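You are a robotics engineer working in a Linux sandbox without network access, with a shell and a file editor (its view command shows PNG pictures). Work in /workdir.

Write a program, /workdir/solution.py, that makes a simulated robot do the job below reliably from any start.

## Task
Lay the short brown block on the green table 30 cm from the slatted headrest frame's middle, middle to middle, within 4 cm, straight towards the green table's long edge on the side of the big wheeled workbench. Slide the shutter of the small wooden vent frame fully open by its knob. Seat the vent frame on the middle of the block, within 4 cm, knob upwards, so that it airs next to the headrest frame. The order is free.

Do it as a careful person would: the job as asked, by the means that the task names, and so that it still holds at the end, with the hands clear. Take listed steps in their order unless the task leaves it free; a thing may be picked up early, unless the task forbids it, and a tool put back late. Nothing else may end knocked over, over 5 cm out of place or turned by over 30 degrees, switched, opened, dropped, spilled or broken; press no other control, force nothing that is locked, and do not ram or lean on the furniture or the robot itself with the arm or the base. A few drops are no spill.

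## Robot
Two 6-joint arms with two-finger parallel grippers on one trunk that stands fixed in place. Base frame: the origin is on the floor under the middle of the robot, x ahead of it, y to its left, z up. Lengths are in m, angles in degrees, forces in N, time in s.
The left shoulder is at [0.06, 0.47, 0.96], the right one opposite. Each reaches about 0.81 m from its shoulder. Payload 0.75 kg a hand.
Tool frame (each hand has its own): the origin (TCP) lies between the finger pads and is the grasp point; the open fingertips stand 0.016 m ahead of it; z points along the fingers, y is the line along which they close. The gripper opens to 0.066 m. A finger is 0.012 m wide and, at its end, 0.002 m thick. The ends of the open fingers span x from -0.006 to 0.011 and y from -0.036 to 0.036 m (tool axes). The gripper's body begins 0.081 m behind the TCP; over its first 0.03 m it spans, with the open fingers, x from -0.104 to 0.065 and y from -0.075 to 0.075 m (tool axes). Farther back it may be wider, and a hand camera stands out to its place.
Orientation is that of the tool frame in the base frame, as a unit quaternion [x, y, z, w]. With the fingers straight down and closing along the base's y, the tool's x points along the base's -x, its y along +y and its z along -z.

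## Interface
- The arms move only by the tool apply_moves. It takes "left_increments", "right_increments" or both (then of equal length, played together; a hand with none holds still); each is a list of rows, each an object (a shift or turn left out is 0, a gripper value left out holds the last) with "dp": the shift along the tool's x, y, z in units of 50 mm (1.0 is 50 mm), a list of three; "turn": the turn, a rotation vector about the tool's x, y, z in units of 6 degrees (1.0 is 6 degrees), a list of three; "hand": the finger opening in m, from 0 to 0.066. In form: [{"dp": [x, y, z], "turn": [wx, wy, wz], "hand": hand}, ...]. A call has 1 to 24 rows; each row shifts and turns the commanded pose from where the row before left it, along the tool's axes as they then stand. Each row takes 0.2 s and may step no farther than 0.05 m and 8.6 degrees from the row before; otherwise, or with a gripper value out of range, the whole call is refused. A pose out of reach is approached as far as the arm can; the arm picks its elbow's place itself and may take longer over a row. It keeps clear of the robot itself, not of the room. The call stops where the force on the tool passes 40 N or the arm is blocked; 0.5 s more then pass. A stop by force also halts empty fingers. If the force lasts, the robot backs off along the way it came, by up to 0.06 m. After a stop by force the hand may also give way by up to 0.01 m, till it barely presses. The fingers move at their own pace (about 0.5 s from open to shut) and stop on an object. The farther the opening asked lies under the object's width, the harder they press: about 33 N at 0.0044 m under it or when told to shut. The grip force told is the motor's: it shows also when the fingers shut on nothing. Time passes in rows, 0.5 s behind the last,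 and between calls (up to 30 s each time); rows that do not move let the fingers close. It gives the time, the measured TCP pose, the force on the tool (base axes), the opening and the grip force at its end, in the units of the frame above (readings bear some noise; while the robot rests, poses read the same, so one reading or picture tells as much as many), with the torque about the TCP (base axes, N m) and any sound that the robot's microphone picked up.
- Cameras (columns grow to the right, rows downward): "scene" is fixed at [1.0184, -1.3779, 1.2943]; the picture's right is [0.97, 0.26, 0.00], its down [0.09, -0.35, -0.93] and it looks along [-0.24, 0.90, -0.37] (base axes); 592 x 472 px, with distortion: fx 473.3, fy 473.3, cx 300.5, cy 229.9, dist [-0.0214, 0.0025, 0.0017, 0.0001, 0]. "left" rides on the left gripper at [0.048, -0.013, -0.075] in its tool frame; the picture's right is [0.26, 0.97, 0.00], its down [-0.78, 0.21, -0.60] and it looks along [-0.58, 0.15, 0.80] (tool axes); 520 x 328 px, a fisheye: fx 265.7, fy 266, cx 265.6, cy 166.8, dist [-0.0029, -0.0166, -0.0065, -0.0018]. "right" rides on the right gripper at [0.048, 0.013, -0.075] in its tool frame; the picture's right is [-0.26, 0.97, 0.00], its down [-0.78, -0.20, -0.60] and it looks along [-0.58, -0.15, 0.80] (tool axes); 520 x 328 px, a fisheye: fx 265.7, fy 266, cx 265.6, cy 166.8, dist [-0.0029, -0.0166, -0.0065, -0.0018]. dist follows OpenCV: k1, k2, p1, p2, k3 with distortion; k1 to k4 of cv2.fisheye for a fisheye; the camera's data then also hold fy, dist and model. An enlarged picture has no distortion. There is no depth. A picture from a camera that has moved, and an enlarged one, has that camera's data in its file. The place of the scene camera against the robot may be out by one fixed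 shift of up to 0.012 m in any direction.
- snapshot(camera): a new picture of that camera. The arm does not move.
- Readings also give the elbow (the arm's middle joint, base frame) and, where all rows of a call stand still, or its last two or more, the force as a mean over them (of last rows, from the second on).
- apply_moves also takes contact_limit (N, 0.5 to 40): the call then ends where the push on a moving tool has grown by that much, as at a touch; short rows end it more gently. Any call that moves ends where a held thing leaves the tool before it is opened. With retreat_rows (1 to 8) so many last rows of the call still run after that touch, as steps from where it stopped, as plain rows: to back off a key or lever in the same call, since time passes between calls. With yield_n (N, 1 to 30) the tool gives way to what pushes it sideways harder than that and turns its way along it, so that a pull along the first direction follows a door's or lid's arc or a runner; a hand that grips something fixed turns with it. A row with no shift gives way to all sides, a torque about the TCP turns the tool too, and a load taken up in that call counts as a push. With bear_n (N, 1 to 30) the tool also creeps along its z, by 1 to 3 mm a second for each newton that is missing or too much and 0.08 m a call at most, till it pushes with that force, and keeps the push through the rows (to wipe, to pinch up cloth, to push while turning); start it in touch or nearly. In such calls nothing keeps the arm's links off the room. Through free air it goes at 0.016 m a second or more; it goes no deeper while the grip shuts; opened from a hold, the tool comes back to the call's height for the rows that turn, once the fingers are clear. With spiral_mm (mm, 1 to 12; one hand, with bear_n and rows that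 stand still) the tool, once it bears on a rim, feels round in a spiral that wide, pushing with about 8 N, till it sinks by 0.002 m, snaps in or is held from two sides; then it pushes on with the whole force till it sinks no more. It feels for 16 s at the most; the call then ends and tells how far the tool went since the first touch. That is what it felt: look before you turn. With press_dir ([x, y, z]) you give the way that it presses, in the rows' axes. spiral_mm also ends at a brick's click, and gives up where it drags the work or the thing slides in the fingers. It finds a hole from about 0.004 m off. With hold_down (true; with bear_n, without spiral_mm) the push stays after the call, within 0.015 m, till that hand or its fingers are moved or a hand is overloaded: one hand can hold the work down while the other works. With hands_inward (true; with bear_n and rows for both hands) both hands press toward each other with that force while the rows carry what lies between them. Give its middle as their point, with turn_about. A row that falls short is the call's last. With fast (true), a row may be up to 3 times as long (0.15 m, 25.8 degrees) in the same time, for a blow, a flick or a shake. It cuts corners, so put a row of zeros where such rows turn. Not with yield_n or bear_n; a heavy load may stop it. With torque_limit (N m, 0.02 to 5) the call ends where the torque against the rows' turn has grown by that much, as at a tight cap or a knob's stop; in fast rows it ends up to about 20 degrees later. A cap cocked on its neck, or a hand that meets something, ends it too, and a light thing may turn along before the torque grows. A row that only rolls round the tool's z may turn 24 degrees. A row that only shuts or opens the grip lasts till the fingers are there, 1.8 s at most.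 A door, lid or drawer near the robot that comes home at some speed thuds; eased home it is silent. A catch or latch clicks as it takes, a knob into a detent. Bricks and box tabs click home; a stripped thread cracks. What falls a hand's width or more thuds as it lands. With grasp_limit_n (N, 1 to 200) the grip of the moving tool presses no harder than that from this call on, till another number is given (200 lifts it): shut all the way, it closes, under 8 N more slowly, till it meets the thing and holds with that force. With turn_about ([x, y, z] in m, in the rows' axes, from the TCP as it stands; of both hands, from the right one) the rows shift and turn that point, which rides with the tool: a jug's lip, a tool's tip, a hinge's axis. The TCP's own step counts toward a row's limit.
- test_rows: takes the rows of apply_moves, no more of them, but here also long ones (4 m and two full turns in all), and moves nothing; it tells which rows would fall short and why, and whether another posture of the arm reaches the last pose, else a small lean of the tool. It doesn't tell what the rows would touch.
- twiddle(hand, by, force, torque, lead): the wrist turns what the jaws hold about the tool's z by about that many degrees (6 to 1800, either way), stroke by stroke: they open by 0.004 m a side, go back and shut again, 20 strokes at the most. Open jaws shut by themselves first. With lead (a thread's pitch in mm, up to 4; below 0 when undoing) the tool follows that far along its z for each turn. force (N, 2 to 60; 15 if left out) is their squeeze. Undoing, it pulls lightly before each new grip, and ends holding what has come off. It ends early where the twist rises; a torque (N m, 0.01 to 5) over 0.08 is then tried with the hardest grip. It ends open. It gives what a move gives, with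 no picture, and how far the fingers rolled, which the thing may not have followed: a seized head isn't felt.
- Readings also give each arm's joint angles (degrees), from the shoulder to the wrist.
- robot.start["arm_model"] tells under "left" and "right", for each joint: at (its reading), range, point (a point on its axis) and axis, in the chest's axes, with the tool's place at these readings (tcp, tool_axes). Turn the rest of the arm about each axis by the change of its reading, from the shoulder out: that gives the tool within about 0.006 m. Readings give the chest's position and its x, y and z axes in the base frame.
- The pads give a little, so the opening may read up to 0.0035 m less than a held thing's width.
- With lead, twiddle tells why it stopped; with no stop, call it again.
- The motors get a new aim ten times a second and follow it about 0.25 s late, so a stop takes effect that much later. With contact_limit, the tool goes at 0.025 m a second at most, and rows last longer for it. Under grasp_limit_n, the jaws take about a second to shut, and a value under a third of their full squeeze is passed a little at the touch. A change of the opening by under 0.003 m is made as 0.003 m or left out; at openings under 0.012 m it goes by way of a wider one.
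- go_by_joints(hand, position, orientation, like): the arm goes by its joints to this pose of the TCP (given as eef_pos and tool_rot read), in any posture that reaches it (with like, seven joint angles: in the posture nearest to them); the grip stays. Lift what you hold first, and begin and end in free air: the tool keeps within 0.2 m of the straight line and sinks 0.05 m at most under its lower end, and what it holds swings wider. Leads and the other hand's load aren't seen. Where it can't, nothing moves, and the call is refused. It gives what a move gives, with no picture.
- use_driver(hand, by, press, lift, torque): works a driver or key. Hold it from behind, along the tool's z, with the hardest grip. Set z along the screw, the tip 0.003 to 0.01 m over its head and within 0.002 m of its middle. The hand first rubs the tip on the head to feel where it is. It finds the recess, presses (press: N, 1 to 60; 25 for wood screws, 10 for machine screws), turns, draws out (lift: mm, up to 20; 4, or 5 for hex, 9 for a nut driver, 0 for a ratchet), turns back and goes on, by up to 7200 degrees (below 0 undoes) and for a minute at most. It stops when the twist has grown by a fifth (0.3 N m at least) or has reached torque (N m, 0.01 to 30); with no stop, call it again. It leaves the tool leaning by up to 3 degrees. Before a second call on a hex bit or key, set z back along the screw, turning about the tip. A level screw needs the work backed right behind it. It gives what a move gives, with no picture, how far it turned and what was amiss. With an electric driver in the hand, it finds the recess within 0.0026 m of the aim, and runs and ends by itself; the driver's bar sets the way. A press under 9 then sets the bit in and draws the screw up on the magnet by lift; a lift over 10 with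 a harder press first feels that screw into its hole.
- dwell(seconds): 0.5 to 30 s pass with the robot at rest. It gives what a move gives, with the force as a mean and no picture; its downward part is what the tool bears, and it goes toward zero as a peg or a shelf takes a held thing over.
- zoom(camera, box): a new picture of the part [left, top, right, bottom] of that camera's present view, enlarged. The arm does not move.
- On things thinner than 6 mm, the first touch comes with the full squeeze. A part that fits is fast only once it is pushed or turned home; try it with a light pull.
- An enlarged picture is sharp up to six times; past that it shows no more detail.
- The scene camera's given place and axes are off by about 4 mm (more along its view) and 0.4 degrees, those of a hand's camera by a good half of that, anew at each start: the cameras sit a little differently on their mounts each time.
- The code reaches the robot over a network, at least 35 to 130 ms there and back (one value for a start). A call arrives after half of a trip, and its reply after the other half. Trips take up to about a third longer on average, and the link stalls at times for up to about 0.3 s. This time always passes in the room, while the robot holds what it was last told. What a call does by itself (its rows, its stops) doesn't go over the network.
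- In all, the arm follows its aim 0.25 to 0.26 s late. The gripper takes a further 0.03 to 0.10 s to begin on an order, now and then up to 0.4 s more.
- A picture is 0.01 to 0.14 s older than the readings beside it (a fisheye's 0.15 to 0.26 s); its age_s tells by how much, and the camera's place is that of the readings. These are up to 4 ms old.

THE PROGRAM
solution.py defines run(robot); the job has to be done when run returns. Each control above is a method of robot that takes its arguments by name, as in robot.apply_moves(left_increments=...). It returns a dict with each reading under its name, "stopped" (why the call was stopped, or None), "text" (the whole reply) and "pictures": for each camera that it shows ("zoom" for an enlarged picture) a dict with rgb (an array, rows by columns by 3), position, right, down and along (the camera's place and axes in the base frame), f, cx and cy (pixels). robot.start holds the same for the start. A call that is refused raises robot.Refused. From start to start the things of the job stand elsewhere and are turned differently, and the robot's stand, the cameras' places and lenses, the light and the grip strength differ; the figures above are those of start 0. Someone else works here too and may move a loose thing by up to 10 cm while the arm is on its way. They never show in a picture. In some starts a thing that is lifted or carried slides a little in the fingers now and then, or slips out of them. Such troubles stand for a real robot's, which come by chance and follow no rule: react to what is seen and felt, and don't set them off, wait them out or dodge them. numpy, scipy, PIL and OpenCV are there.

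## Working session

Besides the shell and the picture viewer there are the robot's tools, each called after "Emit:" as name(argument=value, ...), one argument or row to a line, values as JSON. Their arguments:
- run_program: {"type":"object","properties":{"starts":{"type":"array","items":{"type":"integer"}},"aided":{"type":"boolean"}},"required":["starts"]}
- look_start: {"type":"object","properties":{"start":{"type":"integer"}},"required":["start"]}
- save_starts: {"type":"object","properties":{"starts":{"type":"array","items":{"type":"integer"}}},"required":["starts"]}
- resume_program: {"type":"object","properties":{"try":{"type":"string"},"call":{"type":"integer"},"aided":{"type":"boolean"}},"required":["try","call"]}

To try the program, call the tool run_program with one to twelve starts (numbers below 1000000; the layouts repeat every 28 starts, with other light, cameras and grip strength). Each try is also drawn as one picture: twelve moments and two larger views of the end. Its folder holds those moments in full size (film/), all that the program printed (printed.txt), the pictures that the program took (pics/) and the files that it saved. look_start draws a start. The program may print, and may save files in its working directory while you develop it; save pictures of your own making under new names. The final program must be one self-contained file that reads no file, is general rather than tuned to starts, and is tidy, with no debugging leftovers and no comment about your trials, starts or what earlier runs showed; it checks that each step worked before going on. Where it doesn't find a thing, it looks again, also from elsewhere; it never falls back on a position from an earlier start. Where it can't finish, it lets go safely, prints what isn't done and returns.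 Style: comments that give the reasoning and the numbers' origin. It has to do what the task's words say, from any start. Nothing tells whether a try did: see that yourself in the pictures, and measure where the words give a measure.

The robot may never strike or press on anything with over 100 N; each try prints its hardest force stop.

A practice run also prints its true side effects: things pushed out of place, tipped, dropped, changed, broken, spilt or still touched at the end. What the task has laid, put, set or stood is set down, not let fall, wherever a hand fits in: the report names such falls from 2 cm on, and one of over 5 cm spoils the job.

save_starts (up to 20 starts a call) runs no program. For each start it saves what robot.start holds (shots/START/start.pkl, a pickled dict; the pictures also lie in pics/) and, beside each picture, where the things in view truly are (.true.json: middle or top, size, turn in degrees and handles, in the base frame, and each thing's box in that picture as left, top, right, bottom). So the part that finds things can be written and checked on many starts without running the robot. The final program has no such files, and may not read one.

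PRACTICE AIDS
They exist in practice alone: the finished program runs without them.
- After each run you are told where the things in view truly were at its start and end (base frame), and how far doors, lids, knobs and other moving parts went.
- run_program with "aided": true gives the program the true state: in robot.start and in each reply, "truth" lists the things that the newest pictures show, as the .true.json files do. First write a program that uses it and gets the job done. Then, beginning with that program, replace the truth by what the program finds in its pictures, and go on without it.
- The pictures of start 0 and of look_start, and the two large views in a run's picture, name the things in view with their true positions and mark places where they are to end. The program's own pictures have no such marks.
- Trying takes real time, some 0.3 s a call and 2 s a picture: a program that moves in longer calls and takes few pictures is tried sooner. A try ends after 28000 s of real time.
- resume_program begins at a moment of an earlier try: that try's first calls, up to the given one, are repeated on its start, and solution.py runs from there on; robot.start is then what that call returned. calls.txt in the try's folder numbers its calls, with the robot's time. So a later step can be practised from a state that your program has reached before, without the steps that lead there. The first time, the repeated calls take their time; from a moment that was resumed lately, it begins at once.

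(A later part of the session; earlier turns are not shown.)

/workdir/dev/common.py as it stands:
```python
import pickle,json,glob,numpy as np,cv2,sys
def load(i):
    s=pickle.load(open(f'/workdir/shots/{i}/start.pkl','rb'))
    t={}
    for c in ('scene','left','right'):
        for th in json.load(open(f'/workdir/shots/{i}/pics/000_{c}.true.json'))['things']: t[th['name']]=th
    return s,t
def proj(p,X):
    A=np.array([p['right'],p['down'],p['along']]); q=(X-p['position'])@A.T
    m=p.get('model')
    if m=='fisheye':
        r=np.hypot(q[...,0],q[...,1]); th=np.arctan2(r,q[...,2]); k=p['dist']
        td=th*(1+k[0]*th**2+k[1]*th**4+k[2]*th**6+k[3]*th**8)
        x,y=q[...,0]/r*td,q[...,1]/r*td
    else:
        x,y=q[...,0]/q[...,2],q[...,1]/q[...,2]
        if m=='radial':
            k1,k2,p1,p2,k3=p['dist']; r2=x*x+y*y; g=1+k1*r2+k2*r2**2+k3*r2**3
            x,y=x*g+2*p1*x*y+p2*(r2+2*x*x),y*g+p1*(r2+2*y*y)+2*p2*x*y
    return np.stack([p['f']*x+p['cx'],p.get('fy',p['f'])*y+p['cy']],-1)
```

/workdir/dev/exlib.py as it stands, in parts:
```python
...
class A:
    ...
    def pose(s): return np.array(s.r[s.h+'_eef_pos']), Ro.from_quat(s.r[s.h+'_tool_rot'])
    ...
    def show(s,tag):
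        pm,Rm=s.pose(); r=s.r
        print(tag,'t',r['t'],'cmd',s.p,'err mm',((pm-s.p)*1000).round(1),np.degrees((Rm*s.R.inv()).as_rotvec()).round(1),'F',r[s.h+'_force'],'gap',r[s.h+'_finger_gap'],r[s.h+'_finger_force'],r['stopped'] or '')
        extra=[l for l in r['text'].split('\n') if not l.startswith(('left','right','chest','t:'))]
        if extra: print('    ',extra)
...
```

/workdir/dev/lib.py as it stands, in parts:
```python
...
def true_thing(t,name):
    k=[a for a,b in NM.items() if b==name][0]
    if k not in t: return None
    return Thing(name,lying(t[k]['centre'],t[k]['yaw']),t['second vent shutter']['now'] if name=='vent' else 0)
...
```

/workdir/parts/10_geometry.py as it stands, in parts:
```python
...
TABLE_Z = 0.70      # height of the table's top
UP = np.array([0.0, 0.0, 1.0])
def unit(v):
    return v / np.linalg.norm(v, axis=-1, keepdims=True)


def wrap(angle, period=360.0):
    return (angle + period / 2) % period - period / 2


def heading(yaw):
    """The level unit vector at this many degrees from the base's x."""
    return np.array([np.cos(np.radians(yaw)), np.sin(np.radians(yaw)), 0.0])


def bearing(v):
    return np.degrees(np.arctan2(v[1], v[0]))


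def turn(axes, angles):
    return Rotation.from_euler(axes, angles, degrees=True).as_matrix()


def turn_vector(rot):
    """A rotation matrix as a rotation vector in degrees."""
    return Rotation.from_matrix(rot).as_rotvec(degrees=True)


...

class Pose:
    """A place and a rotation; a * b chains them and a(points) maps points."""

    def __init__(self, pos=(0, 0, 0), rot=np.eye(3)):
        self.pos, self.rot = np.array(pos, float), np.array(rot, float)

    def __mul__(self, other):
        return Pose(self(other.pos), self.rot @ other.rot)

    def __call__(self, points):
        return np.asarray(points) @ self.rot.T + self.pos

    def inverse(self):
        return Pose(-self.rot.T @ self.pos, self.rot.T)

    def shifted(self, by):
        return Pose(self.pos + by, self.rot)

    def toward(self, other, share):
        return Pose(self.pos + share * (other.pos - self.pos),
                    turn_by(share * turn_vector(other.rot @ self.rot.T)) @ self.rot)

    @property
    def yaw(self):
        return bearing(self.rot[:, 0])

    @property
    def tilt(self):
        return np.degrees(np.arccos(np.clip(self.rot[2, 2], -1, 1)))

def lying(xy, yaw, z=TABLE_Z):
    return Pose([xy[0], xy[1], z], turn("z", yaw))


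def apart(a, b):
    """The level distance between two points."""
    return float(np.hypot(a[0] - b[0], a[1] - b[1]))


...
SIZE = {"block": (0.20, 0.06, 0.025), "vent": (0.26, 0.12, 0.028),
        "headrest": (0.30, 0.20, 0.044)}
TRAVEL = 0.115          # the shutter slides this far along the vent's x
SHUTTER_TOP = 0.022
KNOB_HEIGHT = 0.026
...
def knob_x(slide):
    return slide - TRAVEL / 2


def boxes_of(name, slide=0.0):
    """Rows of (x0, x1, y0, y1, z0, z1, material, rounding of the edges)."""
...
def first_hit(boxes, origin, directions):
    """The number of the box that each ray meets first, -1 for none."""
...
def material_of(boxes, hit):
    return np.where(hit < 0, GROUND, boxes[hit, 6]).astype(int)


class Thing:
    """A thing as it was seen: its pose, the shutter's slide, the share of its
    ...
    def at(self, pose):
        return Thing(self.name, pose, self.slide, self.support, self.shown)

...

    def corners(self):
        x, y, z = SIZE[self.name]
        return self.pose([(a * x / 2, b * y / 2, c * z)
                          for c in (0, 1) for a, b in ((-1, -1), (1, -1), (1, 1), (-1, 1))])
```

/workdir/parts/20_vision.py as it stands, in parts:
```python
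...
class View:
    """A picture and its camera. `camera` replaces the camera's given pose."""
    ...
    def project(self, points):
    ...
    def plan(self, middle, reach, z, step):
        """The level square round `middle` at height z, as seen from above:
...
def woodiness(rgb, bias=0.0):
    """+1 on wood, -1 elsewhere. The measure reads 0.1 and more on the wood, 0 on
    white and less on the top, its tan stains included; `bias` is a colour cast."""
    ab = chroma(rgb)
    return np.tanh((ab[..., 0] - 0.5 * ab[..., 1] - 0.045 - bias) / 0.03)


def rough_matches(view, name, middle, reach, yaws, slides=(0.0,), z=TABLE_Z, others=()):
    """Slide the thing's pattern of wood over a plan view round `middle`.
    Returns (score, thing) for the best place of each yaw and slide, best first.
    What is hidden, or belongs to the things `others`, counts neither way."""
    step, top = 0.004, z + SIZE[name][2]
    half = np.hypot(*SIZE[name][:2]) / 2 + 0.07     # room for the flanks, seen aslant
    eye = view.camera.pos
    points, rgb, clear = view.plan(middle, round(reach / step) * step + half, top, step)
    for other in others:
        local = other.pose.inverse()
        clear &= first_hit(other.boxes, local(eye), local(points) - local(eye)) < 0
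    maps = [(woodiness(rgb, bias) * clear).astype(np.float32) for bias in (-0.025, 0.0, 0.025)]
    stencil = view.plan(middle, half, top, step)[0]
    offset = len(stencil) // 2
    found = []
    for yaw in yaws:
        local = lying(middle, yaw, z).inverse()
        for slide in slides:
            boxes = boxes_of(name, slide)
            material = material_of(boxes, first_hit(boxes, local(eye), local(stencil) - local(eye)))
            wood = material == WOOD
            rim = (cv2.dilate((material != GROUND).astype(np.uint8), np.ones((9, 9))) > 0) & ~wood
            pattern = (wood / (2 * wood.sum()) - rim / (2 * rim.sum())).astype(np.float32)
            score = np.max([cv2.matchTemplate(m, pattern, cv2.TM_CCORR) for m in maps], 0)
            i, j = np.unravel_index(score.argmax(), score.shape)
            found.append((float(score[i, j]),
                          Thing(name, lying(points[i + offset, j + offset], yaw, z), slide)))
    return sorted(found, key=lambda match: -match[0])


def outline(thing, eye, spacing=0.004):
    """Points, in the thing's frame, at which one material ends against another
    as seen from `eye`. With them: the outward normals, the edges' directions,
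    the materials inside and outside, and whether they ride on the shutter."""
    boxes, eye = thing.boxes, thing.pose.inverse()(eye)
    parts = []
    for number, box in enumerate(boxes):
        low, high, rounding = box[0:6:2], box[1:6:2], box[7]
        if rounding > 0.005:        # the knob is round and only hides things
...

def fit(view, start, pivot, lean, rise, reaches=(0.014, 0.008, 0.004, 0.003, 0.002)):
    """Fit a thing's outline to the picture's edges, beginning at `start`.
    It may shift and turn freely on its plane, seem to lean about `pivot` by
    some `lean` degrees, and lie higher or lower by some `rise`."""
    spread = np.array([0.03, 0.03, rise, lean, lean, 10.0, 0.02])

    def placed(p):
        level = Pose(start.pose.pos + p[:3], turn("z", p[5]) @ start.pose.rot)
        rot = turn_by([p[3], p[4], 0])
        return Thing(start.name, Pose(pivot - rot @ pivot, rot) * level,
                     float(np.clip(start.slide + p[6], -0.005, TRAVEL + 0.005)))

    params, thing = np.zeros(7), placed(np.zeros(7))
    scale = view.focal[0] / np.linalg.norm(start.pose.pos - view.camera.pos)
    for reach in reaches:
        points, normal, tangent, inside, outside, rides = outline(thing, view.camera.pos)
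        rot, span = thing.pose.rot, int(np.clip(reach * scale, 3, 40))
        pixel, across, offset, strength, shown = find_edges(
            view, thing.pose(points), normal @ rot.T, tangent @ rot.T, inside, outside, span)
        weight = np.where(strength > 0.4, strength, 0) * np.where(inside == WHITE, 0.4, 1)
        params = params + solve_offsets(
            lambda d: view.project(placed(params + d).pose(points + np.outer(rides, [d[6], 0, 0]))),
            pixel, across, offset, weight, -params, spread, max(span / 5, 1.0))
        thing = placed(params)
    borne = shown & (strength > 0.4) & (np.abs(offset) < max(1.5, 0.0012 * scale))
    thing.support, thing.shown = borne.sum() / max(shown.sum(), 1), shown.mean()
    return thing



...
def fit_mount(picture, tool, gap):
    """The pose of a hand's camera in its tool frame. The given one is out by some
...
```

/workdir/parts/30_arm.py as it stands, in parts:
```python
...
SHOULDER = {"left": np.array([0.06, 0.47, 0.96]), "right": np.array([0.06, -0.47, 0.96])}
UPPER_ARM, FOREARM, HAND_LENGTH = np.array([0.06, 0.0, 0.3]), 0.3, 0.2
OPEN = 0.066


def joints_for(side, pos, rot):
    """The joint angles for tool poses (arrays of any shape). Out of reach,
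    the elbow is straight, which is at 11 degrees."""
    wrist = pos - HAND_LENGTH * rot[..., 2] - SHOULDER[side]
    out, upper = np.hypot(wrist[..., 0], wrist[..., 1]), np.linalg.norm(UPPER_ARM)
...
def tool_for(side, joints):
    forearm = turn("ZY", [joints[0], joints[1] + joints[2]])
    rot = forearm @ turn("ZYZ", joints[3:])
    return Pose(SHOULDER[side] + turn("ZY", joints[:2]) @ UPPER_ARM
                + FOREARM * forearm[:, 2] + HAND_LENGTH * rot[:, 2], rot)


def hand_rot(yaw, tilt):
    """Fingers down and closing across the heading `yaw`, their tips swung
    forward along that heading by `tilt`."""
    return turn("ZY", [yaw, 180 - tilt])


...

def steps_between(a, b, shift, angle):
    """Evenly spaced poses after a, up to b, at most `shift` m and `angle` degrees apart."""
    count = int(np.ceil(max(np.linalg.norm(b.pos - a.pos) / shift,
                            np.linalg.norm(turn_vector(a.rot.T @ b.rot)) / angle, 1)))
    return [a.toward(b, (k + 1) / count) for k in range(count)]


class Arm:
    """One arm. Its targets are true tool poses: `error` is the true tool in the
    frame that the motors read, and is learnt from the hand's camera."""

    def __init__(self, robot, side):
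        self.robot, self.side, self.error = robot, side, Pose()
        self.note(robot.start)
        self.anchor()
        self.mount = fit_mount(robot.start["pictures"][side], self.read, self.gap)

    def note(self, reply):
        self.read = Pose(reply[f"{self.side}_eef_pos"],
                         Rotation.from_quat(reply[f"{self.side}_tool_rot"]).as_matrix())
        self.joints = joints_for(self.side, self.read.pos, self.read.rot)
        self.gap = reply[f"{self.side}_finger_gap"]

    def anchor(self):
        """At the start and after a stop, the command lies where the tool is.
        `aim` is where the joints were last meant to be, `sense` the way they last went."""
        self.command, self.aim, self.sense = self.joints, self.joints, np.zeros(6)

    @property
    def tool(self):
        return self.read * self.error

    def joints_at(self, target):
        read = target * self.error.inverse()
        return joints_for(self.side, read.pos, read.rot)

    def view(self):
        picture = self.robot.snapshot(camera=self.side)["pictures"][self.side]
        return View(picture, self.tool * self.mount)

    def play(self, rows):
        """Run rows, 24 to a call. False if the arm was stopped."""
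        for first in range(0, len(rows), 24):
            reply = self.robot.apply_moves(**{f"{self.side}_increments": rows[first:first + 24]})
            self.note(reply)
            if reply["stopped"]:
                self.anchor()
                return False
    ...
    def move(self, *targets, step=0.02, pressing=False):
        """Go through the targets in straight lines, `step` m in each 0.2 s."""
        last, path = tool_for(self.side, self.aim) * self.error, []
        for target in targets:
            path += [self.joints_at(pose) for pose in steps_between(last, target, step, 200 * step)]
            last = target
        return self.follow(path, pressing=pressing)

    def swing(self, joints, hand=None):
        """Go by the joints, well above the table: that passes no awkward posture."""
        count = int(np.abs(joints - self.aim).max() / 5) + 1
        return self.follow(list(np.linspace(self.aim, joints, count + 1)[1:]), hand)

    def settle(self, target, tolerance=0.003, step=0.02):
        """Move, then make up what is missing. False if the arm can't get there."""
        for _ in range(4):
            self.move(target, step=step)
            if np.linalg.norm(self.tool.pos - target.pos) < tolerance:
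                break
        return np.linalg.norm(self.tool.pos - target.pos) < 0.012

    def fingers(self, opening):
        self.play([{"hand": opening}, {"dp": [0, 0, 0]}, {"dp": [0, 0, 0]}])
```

```bash
cd /workdir; python3 - <<'E'
p='parts/20_vision.py'; s=open(p).read()
a=s.index('def rough_matches'); b=s.index('def outline')
s=s[:a]+'''def covered(others, eye, points):
    """Whether the rays from `eye` through the points meet any of the other things."""
    hit = np.zeros(points.shape[:-1], bool)
    for other in others:
        local = other.pose.inverse()
        hit |= first_hit(other.boxes, local(eye), local(points) - local(eye)) >= 0
    return hit


def rough_matches(view, guess, reach, yaws, slides, others=()):
    """Slide a thing's pattern of wood over a plan view, up to `reach` from the guess.
    Yields the thing at the places that match, best first. What is hidden, or
    belongs to the things `others`, counts neither way."""
    name, middle, eye = guess.name, guess.pose.pos, view.camera.pos
    step, top = 0.004, middle[2] + SIZE[name][2]
    half = round((np.hypot(*SIZE[name][:2]) / 2 + 0.07) / step) * step  # with room for the flanks
    points, rgb, clear = view.plan(middle, reach + half, top, step)
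    clear &= ~covered(others, eye, points)
    maps = [(woodiness(rgb, bias) * clear).astype(np.float32) for bias in (-0.025, 0.0, 0.025)]
    stencil = view.plan(middle, half, top, step)[0]
    kinds, scores = [(yaw, slide) for yaw in yaws for slide in slides], []
    for yaw, slide in kinds:
        local, boxes = lying(middle, yaw, middle[2]).inverse(), boxes_of(name, slide)
        material = material_of(boxes, first_hit(boxes, local(eye), local(stencil) - local(eye)))
        wood = material == WOOD
        rim = (cv2.dilate((material != GROUND).astype(np.uint8), np.ones((9, 9))) > 0) & ~wood
        pattern = (wood / (2 * wood.sum() + 1) - rim / (2 * rim.sum() + 1)).astype(np.float32)
        scores.append(np.max([cv2.matchTemplate(m, pattern, cv2.TM_CCORR) for m in maps], 0))
    score, kind = np.max(scores, 0), np.argmax(scores, 0)
    places = points[len(stencil) // 2:, len(stencil) // 2:][:len(score), :len(score)]
    while score.max() > 0.2:        # a perfect match scores 1, a plain surface 0
        best = np.unravel_index(score.argmax(), score.shape)
        yaw, slide = kinds[kind[best]]
        yield Thing(name, lying(places[best], yaw, middle[2]), slide, score[best])
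        score[np.linalg.norm(places - places[best], axis=-1) < 0.1] = 0


'''+s[b:]
s=s.replace("def fit(view, start, pivot, lean, rise, reaches=(0.014, 0.008, 0.004, 0.003, 0.002)):","def fit(view, start, pivot, lean, rise, others=()):")
s=s.replace("    for reach in reaches:\n","    for reach in (0.014, 0.008, 0.004, 0.003, 0.002):\n")
s=s.replace("""        weight = np.where(strength > 0.4, strength, 0) * np.where(inside == WHITE, 0.4, 1)
""","""        shown &= ~covered(others, view.camera.pos, thing.pose(points + 0.002 * normal))
        weight = shown * np.where(strength > 0.4, strength, 0) * np.where(inside == WHITE, 0.4, 1)
""")
open(p,'w').write(s)
E
cat > parts/25_scene.py <<'E'
E
cd dev; cat > t3.py <<'E'
from lib import *
import itertools
for i in range(28):
    s,t=load(i); v=View(s['pictures']['scene']); others=[]; line=f'{i:2d}'; t0=time.time()
    for n in ('headrest','vent','block'):
        T=true_thing(t,n)
        c=list(itertools.islice(rough_matches(v,Thing(n,lying((0.45,0),0)),0.9,np.arange(0,360 if n=='vent' else 180,10),(0,),others),6))
        if T is None: k=0; line+=f' [{c[0].pose.pos[:2]}]'
        else:
            d=[apart(x.pose.pos,T.pose.pos) for x in c]; k=int(np.argmin(d))
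            line+=f' | {n[0]} rank {k} d {d[k]*1e3:3.0f} yaw {wrap(c[k].pose.yaw-T.pose.yaw,360 if n=="vent" else 180):4.0f}'
        f=fit(v,c[k],c[k].pose.pos,0.4,0.012,others)
        line+=f' sc {c[k].support:.2f}/{max([x.support for j,x in enumerate(c) if j!=k]+[0]):.2f} fit {f.support:.2f} {f.shown:.2f}'
        others.append(f)
    print(line,'%.1fs'%(time.time()-t0),flush=True)
E
python3 t3.py
```

```text
 0 | h rank 0 d  23 yaw    0 sc 0.86/0.41 fit 1.00 0.95 | v rank 0 d  17 yaw   -4 sc 0.75/0.51 fit 0.99 1.00 | b rank 0 d  21 yaw    1 sc 0.80/0.35 fit 1.00 1.00 5.1s
 1 | h rank 0 d   6 yaw    0 sc 0.76/0.44 fit 1.00 1.00 | v rank 0 d  18 yaw    0 sc 0.82/0.53 fit 0.99 0.99 | b rank 0 d  22 yaw    3 sc 0.84/0.29 fit 0.99 1.00 5.1s
 2 [[0.842 0.032]] sc 0.88/0.51 fit 1.00 1.00 | v rank 0 d  10 yaw   -0 sc 0.73/0.51 fit 1.00 0.89 | b rank 0 d  12 yaw    4 sc 0.82/0.36 fit 1.00 1.00 5.2s
 3 | h rank 0 d  48 yaw    0 sc 0.61/0.51 fit 1.00 1.00 | v rank 0 d  41 yaw    2 sc 0.81/0.56 fit 0.99 1.00 | b rank 0 d  49 yaw   -5 sc 0.83/0.36 fit 1.00 1.00 5.1s
 4 | h rank 0 d   9 yaw    0 sc 0.62/0.47 fit 1.00 1.00 | v rank 0 d  26 yaw    0 sc 0.83/0.56 fit 0.93 1.00 | b rank 0 d  34 yaw    3 sc 0.76/0.37 fit 0.96 1.00 5.2s
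 5 | h rank 0 d  31 yaw    0 sc 0.77/0.46 fit 1.00 1.00 | v rank 0 d  25 yaw   -1 sc 0.83/0.64 fit 0.96 1.00 | b rank 0 d  25 yaw    3 sc 0.87/0.36 fit 0.99 1.00 5.2s
 6 | h rank 0 d  28 yaw    0 sc 0.68/0.47 fit 1.00 1.00 | v rank 0 d  28 yaw    2 sc 0.81/0.68 fit 0.88 1.00 | b rank 0 d  27 yaw    4 sc 0.83/0.36 fit 1.00 1.00 5.2s
 7 | h rank 0 d  47 yaw    0 sc 0.72/0.56 fit 0.83 1.00 | v rank 0 d  27 yaw    0 sc 0.77/0.45 fit 0.90 1.00 | b rank 0 d  29 yaw   -4 sc 0.52/0.35 fit 1.00 0.54 5.1s
 8 | h rank 1 d  32 yaw    0 sc 0.41/0.76 fit 1.00 1.00 | v rank 0 d  16 yaw   -2 sc 0.77/0.50 fit 0.93 1.00 | b rank 0 d  20 yaw    0 sc 0.76/0.34 fit 0.93 0.92 4.9s
 9 | h rank 0 d  28 yaw    0 sc 0.81/0.49 fit 1.00 1.00 | v rank 0 d  10 yaw   -1 sc 0.77/0.54 fit 0.86 1.00 | b rank 0 d  20 yaw   -4 sc 0.76/0.33 fit 1.00 1.00 4.8s
10 | h rank 0 d  19 yaw    0 sc 0.64/0.53 fit 0.86 1.00 | v rank 0 d  25 yaw    0 sc 0.73/0.59 fit 1.00 0.68 | b rank 0 d  33 yaw    3 sc 0.84/0.39 fit 1.00 1.00 4.8s
11 | h rank 0 d   3 yaw    0 sc 0.83/0.41 fit 1.00 1.00 | v rank 0 d  18 yaw   -2 sc 0.80/0.56 fit 1.00 1.00 | b rank 0 d  16 yaw    0 sc 0.87/0.31 fit 1.00 1.00 5.1s
12 | h rank 0 d  20 yaw    0 sc 0.67/0.49 fit 1.00 1.00 | v rank 0 d  27 yaw    3 sc 0.81/0.56 fit 1.00 0.94 | b rank 0 d  28 yaw   -2 sc 0.83/0.31 fit 0.94 1.00 4.4s
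13 | h rank 0 d  25 yaw    0 sc 0.87/0.42 fit 1.00 1.00 | v rank 0 d  21 yaw    0 sc 0.80/0.51 fit 1.00 1.00 | b rank 0 d  22 yaw    0 sc 0.84/0.31 fit 1.00 1.00 5.0s
14 | h rank 0 d  46 yaw    0 sc 0.77/0.55 fit 1.00 1.00 | v rank 0 d  44 yaw   -3 sc 0.78/0.55 fit 1.00 1.00 | b rank 0 d  44 yaw   -1 sc 0.91/0.44 fit 1.00 1.00 5.0s
15 [[ 0.87 -0.08]] sc 0.82/0.41 fit 1.00 1.00 | v rank 0 d  11 yaw   -3 sc 0.79/0.48 fit 0.99 0.94 | b rank 0 d  14 yaw   -3 sc 0.85/0.35 fit 1.00 1.00 5.0s
16 | h rank 0 d  38 yaw    0 sc 0.70/0.49 fit 1.00 1.00 | v rank 0 d  14 yaw    0 sc 0.84/0.55 fit 0.98 1.00 | b rank 0 d  14 yaw   -1 sc 0.79/0.32 fit 1.00 1.00 4.6s
17 | h rank 0 d  11 yaw    0 sc 0.81/0.55 fit 1.00 0.87 | v rank 0 d   2 yaw   -1 sc 0.80/0.64 fit 0.97 1.00 | b rank 0 d   8 yaw   -3 sc 0.81/0.34 fit 1.00 1.00 5.2s
18 | h rank 0 d  47 yaw    0 sc 0.69/0.48 fit 1.00 1.00 | v rank 0 d  42 yaw    0 sc 0.79/0.65 fit 0.99 1.00 | b rank 0 d  42 yaw   -5 sc 0.85/0.34 fit 1.00 1.00 5.1s
19 [[ 0.066 -0.772]] sc 0.55/0.36 fit 0.61 0.66 | v rank 0 d  28 yaw    5 sc 0.73/0.65 fit 0.96 0.97 | b rank 0 d  27 yaw    1 sc 0.74/0.31 fit 1.00 1.00 5.1s
20 | h rank 1 d  47 yaw    0 sc 0.59/0.85 fit 0.94 1.00 | v rank 2 d  40 yaw    0 sc 0.50/0.51 fit 0.84 0.78 | b rank 0 d  45 yaw    3 sc 0.65/0.38 fit 0.94 0.73 4.9s
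21 | h rank 0 d  44 yaw    0 sc 0.83/0.56 fit 1.00 1.00 | v rank 0 d  36 yaw    0 sc 0.76/0.58 fit 0.99 1.00 | b rank 0 d  36 yaw    2 sc 0.70/0.32 fit 1.00 1.00 4.8s
22 | h rank 0 d  13 yaw   90 sc 0.59/0.46 fit 0.47 1.00 | v rank 0 d  23 yaw   -2 sc 0.77/0.62 fit 0.98 0.91 | b rank 0 d  27 yaw   -1 sc 0.82/0.47 fit 0.87 1.00 4.9s
23 | h rank 0 d  23 yaw    0 sc 0.85/0.46 fit 1.00 1.00 | v rank 0 d   7 yaw    2 sc 0.68/0.51 fit 0.82 1.00 | b rank 0 d  11 yaw   -2 sc 0.87/0.40 fit 1.00 1.00 4.8s
24 | h rank 0 d  59 yaw    0 sc 0.83/0.48 fit 1.00 1.00 | v rank 3 d  77 yaw   80 sc 0.42/0.76 fit 0.35 1.00 | b rank 0 d  66 yaw    1 sc 0.67/0.44 fit 1.00 0.80 4.8s
25 | h rank 0 d  57 yaw    0 sc 0.57/0.54 fit 0.91 0.65 | v rank 1 d  60 yaw   95 sc 0.57/0.77 fit 0.33 1.00 | b rank 3 d  43 yaw   -6 sc 0.39/0.86 fit 0.55 1.00 4.8s
26 | h rank 0 d  17 yaw    0 sc 0.62/0.47 fit 0.90 1.00 | v rank 0 d  48 yaw    5 sc 0.79/0.51 fit 1.00 1.00 | b rank 0 d  49 yaw   -4 sc 0.64/0.35 fit 0.87 1.00 4.8s
27 | h rank 4 d  67 yaw    0 sc 0.35/0.39 fit 0.30 0.53 | v rank 0 d  34 yaw    5 sc 0.74/0.48 fit 1.00 0.91 | b rank 0 d  40 yaw   -6 sc 0.82/0.37 fit 1.00 1.00 5.0s
```

```bash
cd /workdir; cat > parts/25_scene.py <<'E'


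def find_boards(view):
    """The frame of the three white boards: the middle of their ends by the work
    area, and x along them and the table. None if they don't show. They are
    0.075 m wide, 0.163 m apart and far bluer than the top."""
    step, length = 0.008, 0.6
    points, rgb, clear = view.plan((0.45, 0.0), 1.0 + length, TABLE_Z + 0.028, step)
    blue = np.log(rgb[..., 2] + 10)
    weight = clear.astype(np.float32)
    local_mean = cv2.GaussianBlur(blue * weight, (0, 0), 10) / (cv2.GaussianBlur(weight, (0, 0), 10) + 1e-3)
    pale = np.tanh((blue - local_mean) / 0.2) * weight
    stencil = view.plan((0.0, 0.0), length, 0.0, step)[0]
    places = points[len(stencil) // 2:, len(stencil) // 2:]

    def match(yaw):
        x, y, _ = np.moveaxis(stencil @ turn("z", yaw), -1, 0)
        tops = (np.abs(wrap(y, 0.163)) < 0.0375) & (np.abs(y) < 0.24)
        stripes = np.where(tops, 1.0, -0.7) * (np.abs(y) < 0.26)
        # The stripes must also end there: 0.1 m before them counts against.
        pattern = stripes * np.select([x < -0.1, x < 0, x < 0.54], [0, -1.5, 1], 0)
        score = cv2.matchTemplate(pale, (pattern / np.abs(pattern).sum()).astype(np.float32), cv2.TM_CCORR)
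        # The other ends are 0.9 m farther off, out of the arms' reach.
        ends = places[:len(score), :len(score)]
        score[(ends - [0.45, 0, 0]) @ heading(yaw) < -0.25] = 0
        best = np.unravel_index(score.argmax(), score.shape)
        return float(score[best]), yaw, tuple(ends[best])

    score, yaw, middle = max(map(match, np.arange(0, 360, 6)))
    score, yaw, middle = max(map(match, yaw + np.arange(-4, 4.1, 0.5)))
    find_boards.score = score
    return lying(middle, yaw) if score > 0.15 else None
E
cd dev; cat > t4.py <<'E'
from lib import *
for i in range(28):
    s,t=load(i); v=View(s['pictures']['scene']); t0=time.time()
    T=true_thing(t,'block'); f=fit(v,next(rough_matches(v,T,0.1,[T.pose.yaw],(0,))),T.pose.pos,0.4,0.012)
    v.camera=v.camera.shifted(T.pose.pos-f.pose.pos)
    tb=t.get('green steel table',dict(top=[0.874,-0.225,0.7],size=None,yaw=180)); P=lying(tb['top'],tb['yaw']+180)
    b=find_boards(v); r=P.inverse()*b
    print(i,'%.2f'%find_boards.score,r.pos[:2],'%.1f'%r.yaw,'block yaw err %.1f'%wrap(f.pose.yaw-T.pose.yaw),'%.1fs'%(time.time()-t0))
E
python3 t4.py
```

```text
0 0.58 [-0.128  0.009] 2.0 block yaw err -0.2 0.9s
1 0.62 [-0.128  0.145] 2.0 block yaw err -0.3 0.7s
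2 0.46 [-0.184  0.181] 0.0 block yaw err 0.1 0.8s
3 0.60 [-0.128 -0.007] 0.0 block yaw err -1.4 0.8s
4 0.53 [-0.128  0.153] 0.0 block yaw err -1.6 0.8s
5 0.66 [-0.128  0.137] 2.0 block yaw err 0.5 0.9s
6 0.64 [-0.128 -0.087] 2.0 block yaw err 0.1 0.7s
7 0.29 [-0.176  0.169] -0.5 block yaw err -1.8 0.8s
8 0.54 [-0.128 -0.071] 0.0 block yaw err 1.0 0.8s
9 0.53 [-0.12  -0.087] 0.0 block yaw err 0.2 0.7s
10 0.62 [-0.13   0.099] 1.0 block yaw err -0.4 0.8s
11 0.62 [-0.128  0.113] 0.0 block yaw err -0.2 0.9s
12 0.67 [-0.128  0.145] 1.0 block yaw err 0.1 0.8s
13 0.57 [-0.128 -0.047] 1.5 block yaw err 0.8 0.7s
14 0.63 [-0.112  0.081] 0.0 block yaw err -0.8 0.7s
15 0.55 [-0.134  0.095] 1.5 block yaw err -0.1 0.7s
16 0.53 [-0.136 -0.055] 0.0 block yaw err 0.2 0.7s
17 0.60 [-0.096  0.055] 0.5 block yaw err -0.2 0.5s
18 0.66 [-0.12   0.185] 2.0 block yaw err 0.4 0.6s
19 0.51 [-0.144 -0.067] 2.5 block yaw err 0.3 0.6s
20 0.58 [-0.12   0.185] 0.5 block yaw err -0.4 0.7s
21 0.53 [-0.152  0.177] 0.5 block yaw err -0.2 0.8s
22 0.57 [-0.12  -0.023] 1.5 block yaw err -0.5 0.8s
23 0.58 [-0.122  0.113] 0.0 block yaw err 0.3 0.7s
24 0.51 [-0.168  0.049] 0.0 block yaw err 2.5 0.7s
25 0.59 [-0.12  -0.103] 0.0 block yaw err 0.2 0.7s
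26 0.52 [-0.12  -0.047] 2.0 block yaw err 1.1 0.8s
27 0.63 [-0.128 -0.095] 1.0 block yaw err -0.9 0.8s
```

```bash
cd /workdir; python3 - <<'E'
p='parts/10_geometry.py'; s=open(p).read()
a=s.index('class Pose:'); b=s.index('    def shifted')
s=s[:a]+'''class Pose:
    """A place and a rotation, or an array of them. a * b chains them and
    a(points) maps points."""

    def __init__(self, pos=(0, 0, 0), rot=np.eye(3)):
        self.pos, self.rot = np.array(pos, float), np.array(rot, float)

    def __getitem__(self, index):
        return Pose(self.pos[index], self.rot[index])

    def __mul__(self, other):
        return Pose(self(other.pos), self.rot @ other.rot)

    def __call__(self, points):
        return np.einsum("...ij,...j->...i", self.rot, points) + self.pos

    def inverse(self):
        back = np.swapaxes(self.rot, -1, -2)
        return Pose(-Pose(rot=back)(self.pos), back)

'''+s[b:]
s=s.replace("return np.degrees(np.arctan2(v[1], v[0]))","return np.degrees(np.arctan2(v[..., 1], v[..., 0]))").replace("return bearing(self.rot[:, 0])","return bearing(self.rot[..., 0])")
s=s.replace('''def lying(xy''','''def stacked(poses):
    return Pose([pose.pos for pose in poses], [pose.rot for pose in poses])


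def steps_between(a, b, shift, angle):
    """Evenly spaced poses after a, up to b, at most `shift` m and `angle` degrees apart."""
    count = int(np.ceil(max(np.linalg.norm(b.pos - a.pos) / shift,
                            np.linalg.norm(turn_vector(a.rot.T @ b.rot)) / angle, 1)))
    return [a.toward(b, (k + 1) / count) for k in range(count)]


def lying(xy''')
s=s.replace('''    def corners(self):''','''    @property
    def handle(self):
        """Where it is taken, in its own frame: under the knob, or the middle."""
        return Pose([knob_x(self.slide) if self.name == "vent" else 0, 0, 0])

    @property
    def quality(self):
        """From 0.75 up the picture bears it out; false fits stay under 0.65.
        A glimpse counts for less."""
        return self.support * min(1.0, self.shown / 0.55)

    def corners(self):''')
s=s.replace('''TRAVEL = 0.115 ''','''BLOCK_TOP = TABLE_Z + SIZE["block"][2]
TRAVEL = 0.115 ''')
open(p,'w').write(s)

p='parts/30_arm.py'; s=open(p).read()
a=s.index('def steps_between'); b=s.index('class Arm')
s=s[:a]+s[b:]
a=s.index('class Arm'); b=s.index('    def note')
s=s[:a]+'''class Arm:
    """One arm. It takes and tells tool poses in the frame in which the scene camera
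    sees things. The motors read otherwise: by `twist` at the wrist and by `offset`.
    Both are learnt whenever the hand's camera sees a thing that the scene camera saw."""

    def __init__(self, robot, side):
        self.robot, self.side = robot, side
        self.twist, self.offset = np.eye(3), np.zeros(3)
        self.note(robot.start)
        self.anchor()
        self.mount = fit_mount(robot.start["pictures"][side], self.read, self.gap)

'''+s[b:]
s=s.replace('''    @property
    def tool(self):
        return self.read * self.error

    def joints_at(self, target):
        read = target * self.error.inverse()
        return joints_for(self.side, read.pos, read.rot)
''','''    def corrected(self, read):
        return Pose(read.pos + self.offset, read.rot @ self.twist)

    @property
    def tool(self):
        return self.corrected(self.read)

    def joints_at(self, target):
        return joints_for(self.side, target.pos - self.offset, target.rot @ self.twist.T)

    def strain(self, targets, give=0.0):
        """0 for an easy posture, 1 more for each joint at its limit, and infinite
        where one lies beyond that by more than `give`."""
        joints = self.joints_at(targets)
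        over = np.maximum(((joints[..., None, :] - EASY) / (LIMITS - EASY)).max(-2), 0)
        return np.where(over.max(-1) > 1 + give, np.inf, (over ** 2).sum(-1))
''')
s=s.replace("tool_for(self.side, self.aim) * self.error, []","self.corrected(tool_for(self.side, self.aim)), []")
s=s.replace('''OPEN = 0.066
''','''OPEN = 0.066
# The lowest and highest angles that are planned with: short of the joints' stops,
# of a straight elbow and of a straight wrist, with room for corrections.
LIMITS = np.array([[-135, -80, 32, -120, 14, -160], [135, 65, 168, 120, 118, 160]])
EASY = np.array([[-90, -40, 65, -45, 32, -80], [90, 45, 145, 45, 95, 80]])
REST = np.array([0.0, -25, 95, 0, 85, 0])   # high up, clear of the other arm and of the view
''')
open(p,'w').write(s)
p='parts/25_scene.py'; s=open(p).read()
s=s.replace("    find_boards.score = score\n","")
open(p,'w').write(s)
E
cat > parts/00_head.py <<'E'
"""Lay the block 30 cm beside the headrest, open the vent and seat it on the block."""
from collections import namedtuple
from itertools import islice, product

import cv2
import numpy as np
from scipy.spatial.transform import Rotation
E
cat > parts/40_sight.py <<'E'


# ---------------------------------------------------------- finding things

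GOOD = 0.75     # the least quality of a fit that is believed
NAMES = ("headrest", "vent", "block")   # large to small, so that none is taken for part of another
SLIDES = np.linspace(0, TRAVEL, 6)


def all_yaws(name):
    return np.arange(0, 360 if name == "vent" else 180, 9)


def examine(view, guess, reach, yaws, slides, others, pivot=None, lean=0.5):
    """The best fit of a thing near the guess. Each 45 degrees of yaw get a try."""
    best = Thing(guess.name, guess.pose, guess.slide)
    for some in np.array_split(yaws, int(np.ptp(yaws) // 45) + 1):
        for rough in islice(rough_matches(view, guess, reach, some, slides, others), 1):
            thing = fit(view, rough, rough.pose.pos if pivot is None else pivot, lean, 0.01, others)
            best = max(best, thing, key=lambda t: t.quality)
    return best


def examine_near(view, expected, reach, others, pivot=None, lean=0.5):
    """The best fit of a thing that lies about as expected."""
    thing = fit(view, expected, expected.pose.pos if pivot is None else pivot, lean, 0.01, others)
    if thing.quality > 0.9:
        return thing
    yaws = expected.pose.yaw + np.arange(-20, 21, 5)
    slides = SLIDES if expected.name == "vent" else [0.0]
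    return max(thing, examine(view, expected, reach, yaws, slides, others, pivot, lean),
               key=lambda t: t.quality)


def at_rest(thing):
    """A thing that seems level lies flat on the table or, the vent, on the block."""
    if thing.name == "vent" and thing.pose.tilt > 3.5:
        return thing
    raised = thing.name == "vent" and thing.pose.pos[2] > (TABLE_Z + BLOCK_TOP) / 2
    return thing.at(lying(thing.pose.pos, thing.pose.yaw, BLOCK_TOP if raised else TABLE_Z))


class Sight:
    """Keeps track of the things, with the scene camera and at need with a hand's."""

    def __init__(self, robot, arms):
        self.robot, self.arms = robot, arms
        self.things, self.boards = {}, None
        self.height_error = 0.0     # of the scene camera
        self.whole = View(robot.start["pictures"]["scene"])

    def others(self, name):
        return [thing for thing in self.things.values() if thing.name != name]

    def scene_view(self, picture):
        view = View(picture)
        view.camera = view.camera.shifted(-self.height_error * UP)
        return view

    def look_round(self):
        self.whole = self.scene_view(self.robot.snapshot(camera="scene")["pictures"]["scene"])

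    def close_up(self, thing):
        """An enlarged scene picture of 0.46 m round a thing, or of the border next to it."""
        view = self.whole
        width = 0.46 * view.focal[0] / np.linalg.norm(thing.pose.pos - view.camera.pos)
        half = view.size / 2 * np.clip(width / view.size[0], 1 / 6, 1)
        middle = np.clip(view.project(thing.pose.pos), half, view.size - half)
        box = [int(value) for value in (*(middle - half), *(middle + half))]
        return self.scene_view(self.robot.zoom(camera="scene", box=box)["pictures"]["zoom"])

    def scene_fit(self, name):
        """A thing by the scene camera: where it was expected, else anywhere in reach."""
        expected, others = self.things.get(name), self.others(name)
        if expected:
            view = self.close_up(expected)
            for lean in (0.5, 6.0) if name == "vent" else (0.5,):   # it may lean on the block
                thing = examine_near(view, expected, 0.12, others, lean=lean)
                if thing.quality > GOOD:
                    return thing
        # Shut, the vent looks much like an open one turned round: keep to the slide known.
        slides = [expected.slide if expected else 0.0]
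        self.look_round()
        anywhere = Thing(name, lying((0.45, 0.0), 0.0))
        for guess in islice(rough_matches(self.whole, anywhere, 0.9, all_yaws(name), slides, others), 4):
            thing = examine(self.close_up(guess), guess, 0.08, all_yaws(name), slides, others)
            if thing.quality > GOOD:
                return thing
        return None

    def hover_over(self, place):
        """Bring the handier arm's camera over a place. Returns that arm, or None."""
        options = []
        for arm, tilt, height in product(self.arms, range(-20, 51, 10), (0.17, 0.24)):
            rot = hand_rot(bearing(place - SHOULDER[arm.side]), tilt)
            # The camera sees best what lies a little beyond the fingers' line.
            tool = Pose(place, rot) * Pose([0.08, 0, -height / np.cos(np.radians(tilt))])
            if clearance([CHEST], tool(HAND_POINTS)).min() > 0.03:
                options.append((arm.strain(tool) + abs(tilt) / 50 - height, arm, tool))
        cost, arm, tool = min(options, key=lambda option: option[0], default=(np.inf, None, None))
        if cost == np.inf:
            return None
        self.rest(but=arm)
        arm.swing(arm.joints_at(tool), OPEN)
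        return arm

    def hand_fit(self, name):
        """A thing by a hand's camera: where it was expected, else all over the work area."""
        expected, others = self.things.get(name), self.others(name)
        places = [expected.pose.pos] if expected else []
        if self.boards:
            places += [self.boards([x, y, 0]) for x in (-0.27, -0.12, -0.42) for y in (-0.3, 0.3, 0, -0.55, 0.55)]
        slides, met = [expected.slide if expected else 0.0], set()
        for place in places:
            arm = self.hover_over(place)
            if arm is None:
                continue
            guess = Thing(name, lying(place, 0.0))
            thing = examine(arm.view(), guess, 0.24, all_yaws(name), slides, others, arm.tool.pos, 3.0)
            if thing.support < GOOD or thing.shown < 0.25:
                continue
            # Look again from right above it, where a twist of the wrist matters least.
            arm = self.hover_over(at_rest(thing).pose.pos) or arm
            thing = examine_near(arm.view(), at_rest(thing), 0.06, others, arm.tool.pos, 3.0)
            if thing.support > GOOD and thing.shown > 0.4:
                # It lies flat, so what lean it seems to have is the hand's.
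                level = Pose(rot=turn("z", thing.pose.yaw) @ thing.pose.rot.T)
                return thing.at(Pose(arm.tool.pos) * level * Pose(-arm.tool.pos) * thing.pose)
        return None

    def rest(self, but=None):
        for arm in self.arms:
            if arm is not but and np.abs(arm.joints - REST).max() > 8:
                arm.swing(REST, OPEN)

    def first_look(self):
        """Find what the scene camera shows. All of it lies on the table, which tells
        how far that camera's height is out."""
        for name in NAMES:
            thing = self.scene_fit(name)
            if thing:
                self.things[name] = thing
        if self.things:
            self.height_error += np.median([thing.pose.pos[2] - TABLE_Z for thing in self.things.values()])
        self.things = {name: thing.at(lying(thing.pose.pos, thing.pose.yaw))
                       for name, thing in self.things.items()}
        self.look_round()
        self.boards = find_boards(self.whole)

    def survey(self):
        """Find all things anew, with the arms out of the way. Returns the names of those not found."""
        missing = []
        for name in NAMES:
            self.rest()
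            if name == "block" and self.block_is_covered():
                continue
            thing = self.scene_fit(name) or self.hand_fit(name)
            if thing:
                self.things[name] = at_rest(thing)
            else:
                missing.append(name)
        return missing

    def block_is_covered(self):
        """The vent hides a block that it lies on, but by its height shows that it is there."""
        vent, block = self.things.get("vent"), self.things.get("block")
        return (vent and block and vent.pose.pos[2] > TABLE_Z + 0.005
                and apart(vent.pose.pos, block.pose.pos) < 0.15)

    def meet(self, arm, thing, limit, lean):
        """Look at a thing with the hand's camera and set the arm's frame by it.
        False if it isn't within `limit` of where it should be: then it was moved."""
        seen = examine_near(arm.view(), thing, 0.05, self.others(thing.name), arm.tool.pos, lean)
        tool = thing.pose * seen.pose.inverse() * arm.tool
        twist = arm.read.rot.T @ tool.rot
        if (seen.support < GOOD or seen.shown < 0.25 or np.linalg.norm(tool.pos - arm.tool.pos) > limit
                or np.linalg.norm(turn_vector(twist)) > 14):    # the wrists are out by up to 8 degrees
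            return False
        thing.slide, arm.twist = seen.slide, twist
        for each in self.arms:      # most of the offset is the scene camera's, so common to both
            each.offset = tool.pos - arm.read.pos
        return True
E
cat > parts/35_plan.py <<'E'


# ---------------------------------------------------------------- planning

Grips = namedtuple("Grips", "poses costs drags")
Plan = namedtuple("Plan", "arm grip drags route")

# An obstacle is a box: its middle's pose and its half sizes.
CHEST = (Pose([0, 0, 0.81]), np.array([0.165, 0.595, 0.035]))   # the bar that bears the arms
HAND_POINTS = np.array(
    [(0.004, y, 0.016) for y in (-0.036, 0.036)]
    + list(product((-0.012, 0.016), (-0.047, 0.047), (-0.008,)))
    + list(product((-0.025, 0.025), (-0.065, 0.065), (-0.045,)))
    + list(product(np.linspace(-0.104, 0.065, 5), np.linspace(-0.075, 0.075, 4), (-0.081, -0.125)))
    + list(product((-0.04, 0.04), (-0.04, 0.04), (-0.2,))))
LIFT = 0.018    # things are carried this far above what they pass, so a slip does no harm


def obstacle(thing):
    height = SHUTTER_TOP + KNOB_HEIGHT if thing.name == "vent" else SIZE[thing.name][2]
    return thing.pose, np.array([SIZE[thing.name][0] / 2, SIZE[thing.name][1] / 2, height])


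def clearance(obstacles, points):
    """How far each set of points stays from each obstacle; below 0 inside it."""
    gaps = []
    for pose, half in obstacles:
        beyond = np.abs(pose.inverse()(points)) - half
        # Over the table's things only the level distance counts, so that depth is measured sideways.
        gaps.append(np.where(beyond[..., 2] > 0, beyond.max(-1), beyond[..., :2].max(-1)).min(-1))
    return np.stack(gaps, -1)


def rim_points(name):
    """Points every 2 cm round a thing's underside."""
    x, y = SIZE[name][0] / 2, SIZE[name][1] / 2
    grid = np.array(list(product(np.linspace(-x, x, round(100 * x) + 1),
                                 np.linspace(-y, y, round(100 * y) + 1), [0.0])))
    return grid[np.isclose(np.abs(grid[:, 0]), x) | np.isclose(np.abs(grid[:, 1]), y)]


def grip_at(yaw, tilt, x, tips):
    """A tool pose with the pads' middle over `x` and the fingers' ends at the height `tips`."""
    rot = hand_rot(yaw, tilt)
    lowest = (np.array([[-0.002, 0, 0.016], [0.010, 0, 0.016]]) @ rot.T)[:, 2].min()
    pads = rot @ [0.003, 0, 0.004 if tips != SIZE["block"][2] else 0.016]
    return Pose([x - pads[0], -pads[1], tips - lowest], rot)


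def grips_on(name):
    """The ways to take a thing, from its handle's frame. Tilting the hand adds reach;
    past 42 degrees its body would touch the thing. A block that can't be gripped
    is dragged nearer with the shut fingertips on its top."""
    tilts, rounds, found = (-24, -12, 0, 12, 22, 30, 36, 41), range(0, 360, 30), []
    if name == "vent":
        for yaw, tilt in product(rounds, tilts):
            found.append((grip_at(yaw, tilt, 0, SHUTTER_TOP + 0.003),
                          (tilt / 40) ** 2 + 0.7 * heading(yaw)[1] ** 2, False))
    else:
        for yaw, tilt, x in product((0, 180), tilts, (-0.036, -0.018, 0, 0.018, 0.036)):
            found.append((grip_at(yaw, tilt, x, 0.004), (tilt / 45) ** 2 + (x / 0.025) ** 2, False))
        for yaw, tilt, x in product(rounds, (20, 35, 50), (-0.08, -0.04, 0, 0.04, 0.08)):
            found.append((grip_at(yaw, tilt, x, SIZE["block"][2]), 1.5 + (tilt / 50) ** 2 + (x / 0.07) ** 2, True))
    poses, costs, drags = zip(*found)
    return Grips(stacked(poses), np.array(costs), np.array(drags))


def routes(start, end):
    """Ways between two poses: straight, then turning early or late and with a detour."""
    yield [start, end]
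    span = (end.pos - start.pos) * [1, 1, 0]
    for aside, share in product((0, 0.06, -0.06, 0.12, -0.12), (0.5, 0, 1)):
        middle = start.pos + span / 2 + aside * unit(np.cross(UP, span) + 1e-9)
        yield [start, Pose(middle, start.toward(end, share).rot), end]


class Planner:
    """Finds the easiest way to bring one thing somewhere, past the obstacles."""

    def __init__(self, arms, thing, obstacles):
        self.arms, self.thing, self.obstacles = arms, thing, obstacles
        self.grips, self.rim = grips_on(thing.name), rim_points(thing.name)

    def efforts(self, spots):
        """The effort of holding the thing at the spots, by arm, spot and grip."""
        tools = (spots * self.thing.handle)[:, None] * self.grips.poses
        return np.array([arm.strain(tools) for arm in self.arms]) + self.grips.costs / 2

    def room(self, poses):
        """The thing's clearances at the poses. It goes round things, never over them."""
        points = poses[:, None](self.rim)
        return clearance(self.obstacles, np.concatenate([points * [1, 1, 0] + TABLE_Z * UP,
                                                         points + (SIZE[self.thing.name][2] + LIFT) * UP], 1))

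    def passable(self, arm, grip, route):
        poses = stacked([route[0]] + [pose for a, b in zip(route, route[1:])
                                      for pose in steps_between(a, b, 0.025, 10)])
        tools = poses * self.thing.handle * grip
        room = self.room(poses)
        least = np.minimum(0.012, room[0] - 0.003)      # it may begin close to something
        return bool((room >= least).all()
                    and np.isfinite(arm.strain(tools) + arm.strain(tools.shifted(0.1 * UP), 0.2)).all()
                    and (clearance(self.obstacles, tools[:, None](HAND_POINTS)) >= np.minimum(least, 0.006)).all())

    def best(self, spots, costs):
        """The cheapest passable plan to one of the spots, given each spot's own cost."""
        start = self.thing.pose
        crowding = np.maximum(1 - self.room(spots) / 0.04, 0).max(-1)
        turning = np.abs(wrap(spots.yaw - start.yaw))[:, None]
        distance = np.linalg.norm(spots.pos - start.pos, axis=-1)[:, None]
        moving = np.where(self.grips.drags, np.where(turning < 1, 12 * distance, np.inf),
                          distance + (turning / 100) ** 2)
        hands = clearance(self.obstacles, (start * self.thing.handle * self.grips.poses)[:, None](HAND_POINTS))
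        blocked = (hands < np.minimum(self.room(stacked([start]))[0] - 0.003, 0.006)).any(-1)
        total = (self.efforts(stacked([start])) + self.efforts(spots) + moving + np.where(blocked, np.inf, 0)
                 + (costs + np.where(crowding > 0.7, np.inf, 2 * crowding ** 2))[:, None])
        for index in np.argsort(total, axis=None)[:250]:
            arm, spot, grip = np.unravel_index(index, total.shape)
            if total[arm, spot, grip] == np.inf:
                break
            for route in islice(routes(start, spots[spot]), 1 if self.grips.drags[grip] else None):
                if self.passable(self.arms[arm], self.grips.poses[grip], route):
                    return total[arm, spot, grip], Plan(self.arms[arm], self.grips.poses[grip],
                                                        self.grips.drags[grip], route)
        return np.inf, None

    def onward(self, stops, goals, costs):
        """The cost of carrying the thing on from each stop to the best of the goals."""
        arriving = (self.efforts(goals) + costs[:, None]).min(1, keepdims=True)
        return np.where(self.grips.drags, np.inf, self.efforts(stops) + arriving).min((0, 2))

    def sliding(self):
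        """The easiest plan for drawing the vent's knob to the open end, and a little beyond."""
        start = self.thing.pose
        route = [start, start * Pose([TRAVEL - self.thing.slide + 0.015, 0, 0])]
        total = self.efforts(stacked(route)).sum(1)
        for index in np.argsort(total, axis=None):
            arm, grip = np.unravel_index(index, total.shape)
            tools = stacked(route) * self.thing.handle * self.grips.poses[grip]
            if total[arm, grip] < np.inf and clearance(self.obstacles, tools[:, None](HAND_POINTS)).min() > 0.008:
                return Plan(self.arms[arm], self.grips.poses[grip], False, route)
        return None
E
cat > parts/50_job.py <<'E'


# ----------------------------------------------------------------- the job

SPACING = 0.30      # from the headrest's middle to the block's
NEAR = 0.024        # of the 4 cm allowed, the rest is kept for errors of measurement
GRIPPED = {"block": (0.054, 0.0625), "vent": (0.016, 0.026)}    # the openings read on them
OPENING = {"block": OPEN, "vent": 0.05}     # the knob leaves room, the vent's rails less


class Job:
    def __init__(self, robot):
        self.arms = [Arm(robot, "left"), Arm(robot, "right")]
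        self.sight = Sight(robot, self.arms)
        self.table = self.area = None
        self.misses = 0

    def thing(self, name):
        return self.sight.things[name]

    def note_table(self):
        """The workbench stands on the left as one looks along the table from the work
        area to the boards. The boards lie within 3 degrees of the table's axis; a
        headrest that lies like them is square to the table and gives it more exactly."""
        boards = self.sight.boards
        skew = wrap(self.thing("headrest").pose.yaw - boards.yaw, 90)
        self.table = lying(boards.pos, boards.yaw + (skew if abs(skew) < 4 else 0))
        # Between things that lie on the table there is table, to put things down on.
        corners = self.table.inverse()(np.vstack([thing.corners() for thing in self.sight.things.values()]))
        self.area = corners.min(0)[:2], corners.max(0)[:2]

    @property
    def goal(self):
        return self.thing("headrest").pose.pos + SPACING * self.table.rot[:, 1]

    def undone(self):
        """The steps of the task that don't hold, by the last survey."""
        block, vent = self.thing("block"), self.thing("vent")
        seated = vent.pose.pos[2] == BLOCK_TOP and apart(vent.pose.pos, block.pose.pos) < NEAR + 0.006
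        done = {"lay the block": apart(block.pose.pos, self.goal) < NEAR,
                "open the shutter": vent.slide > TRAVEL - 0.006, "seat the vent": seated}
        return [step for step, holds in done.items() if not holds]

    # -- choosing the next move

    def planner(self, name, over=None, keep_free=()):
        boards = (self.sight.boards * Pose([0.47, 0, 0]), np.array([0.47, 0.21, 0.03]))
        things = [obstacle(thing) for thing in self.sight.others(name) if thing.name != over]
        return Planner(self.arms, self.thing(name), [CHEST, boards, *things, *keep_free])

    def stops(self, name):
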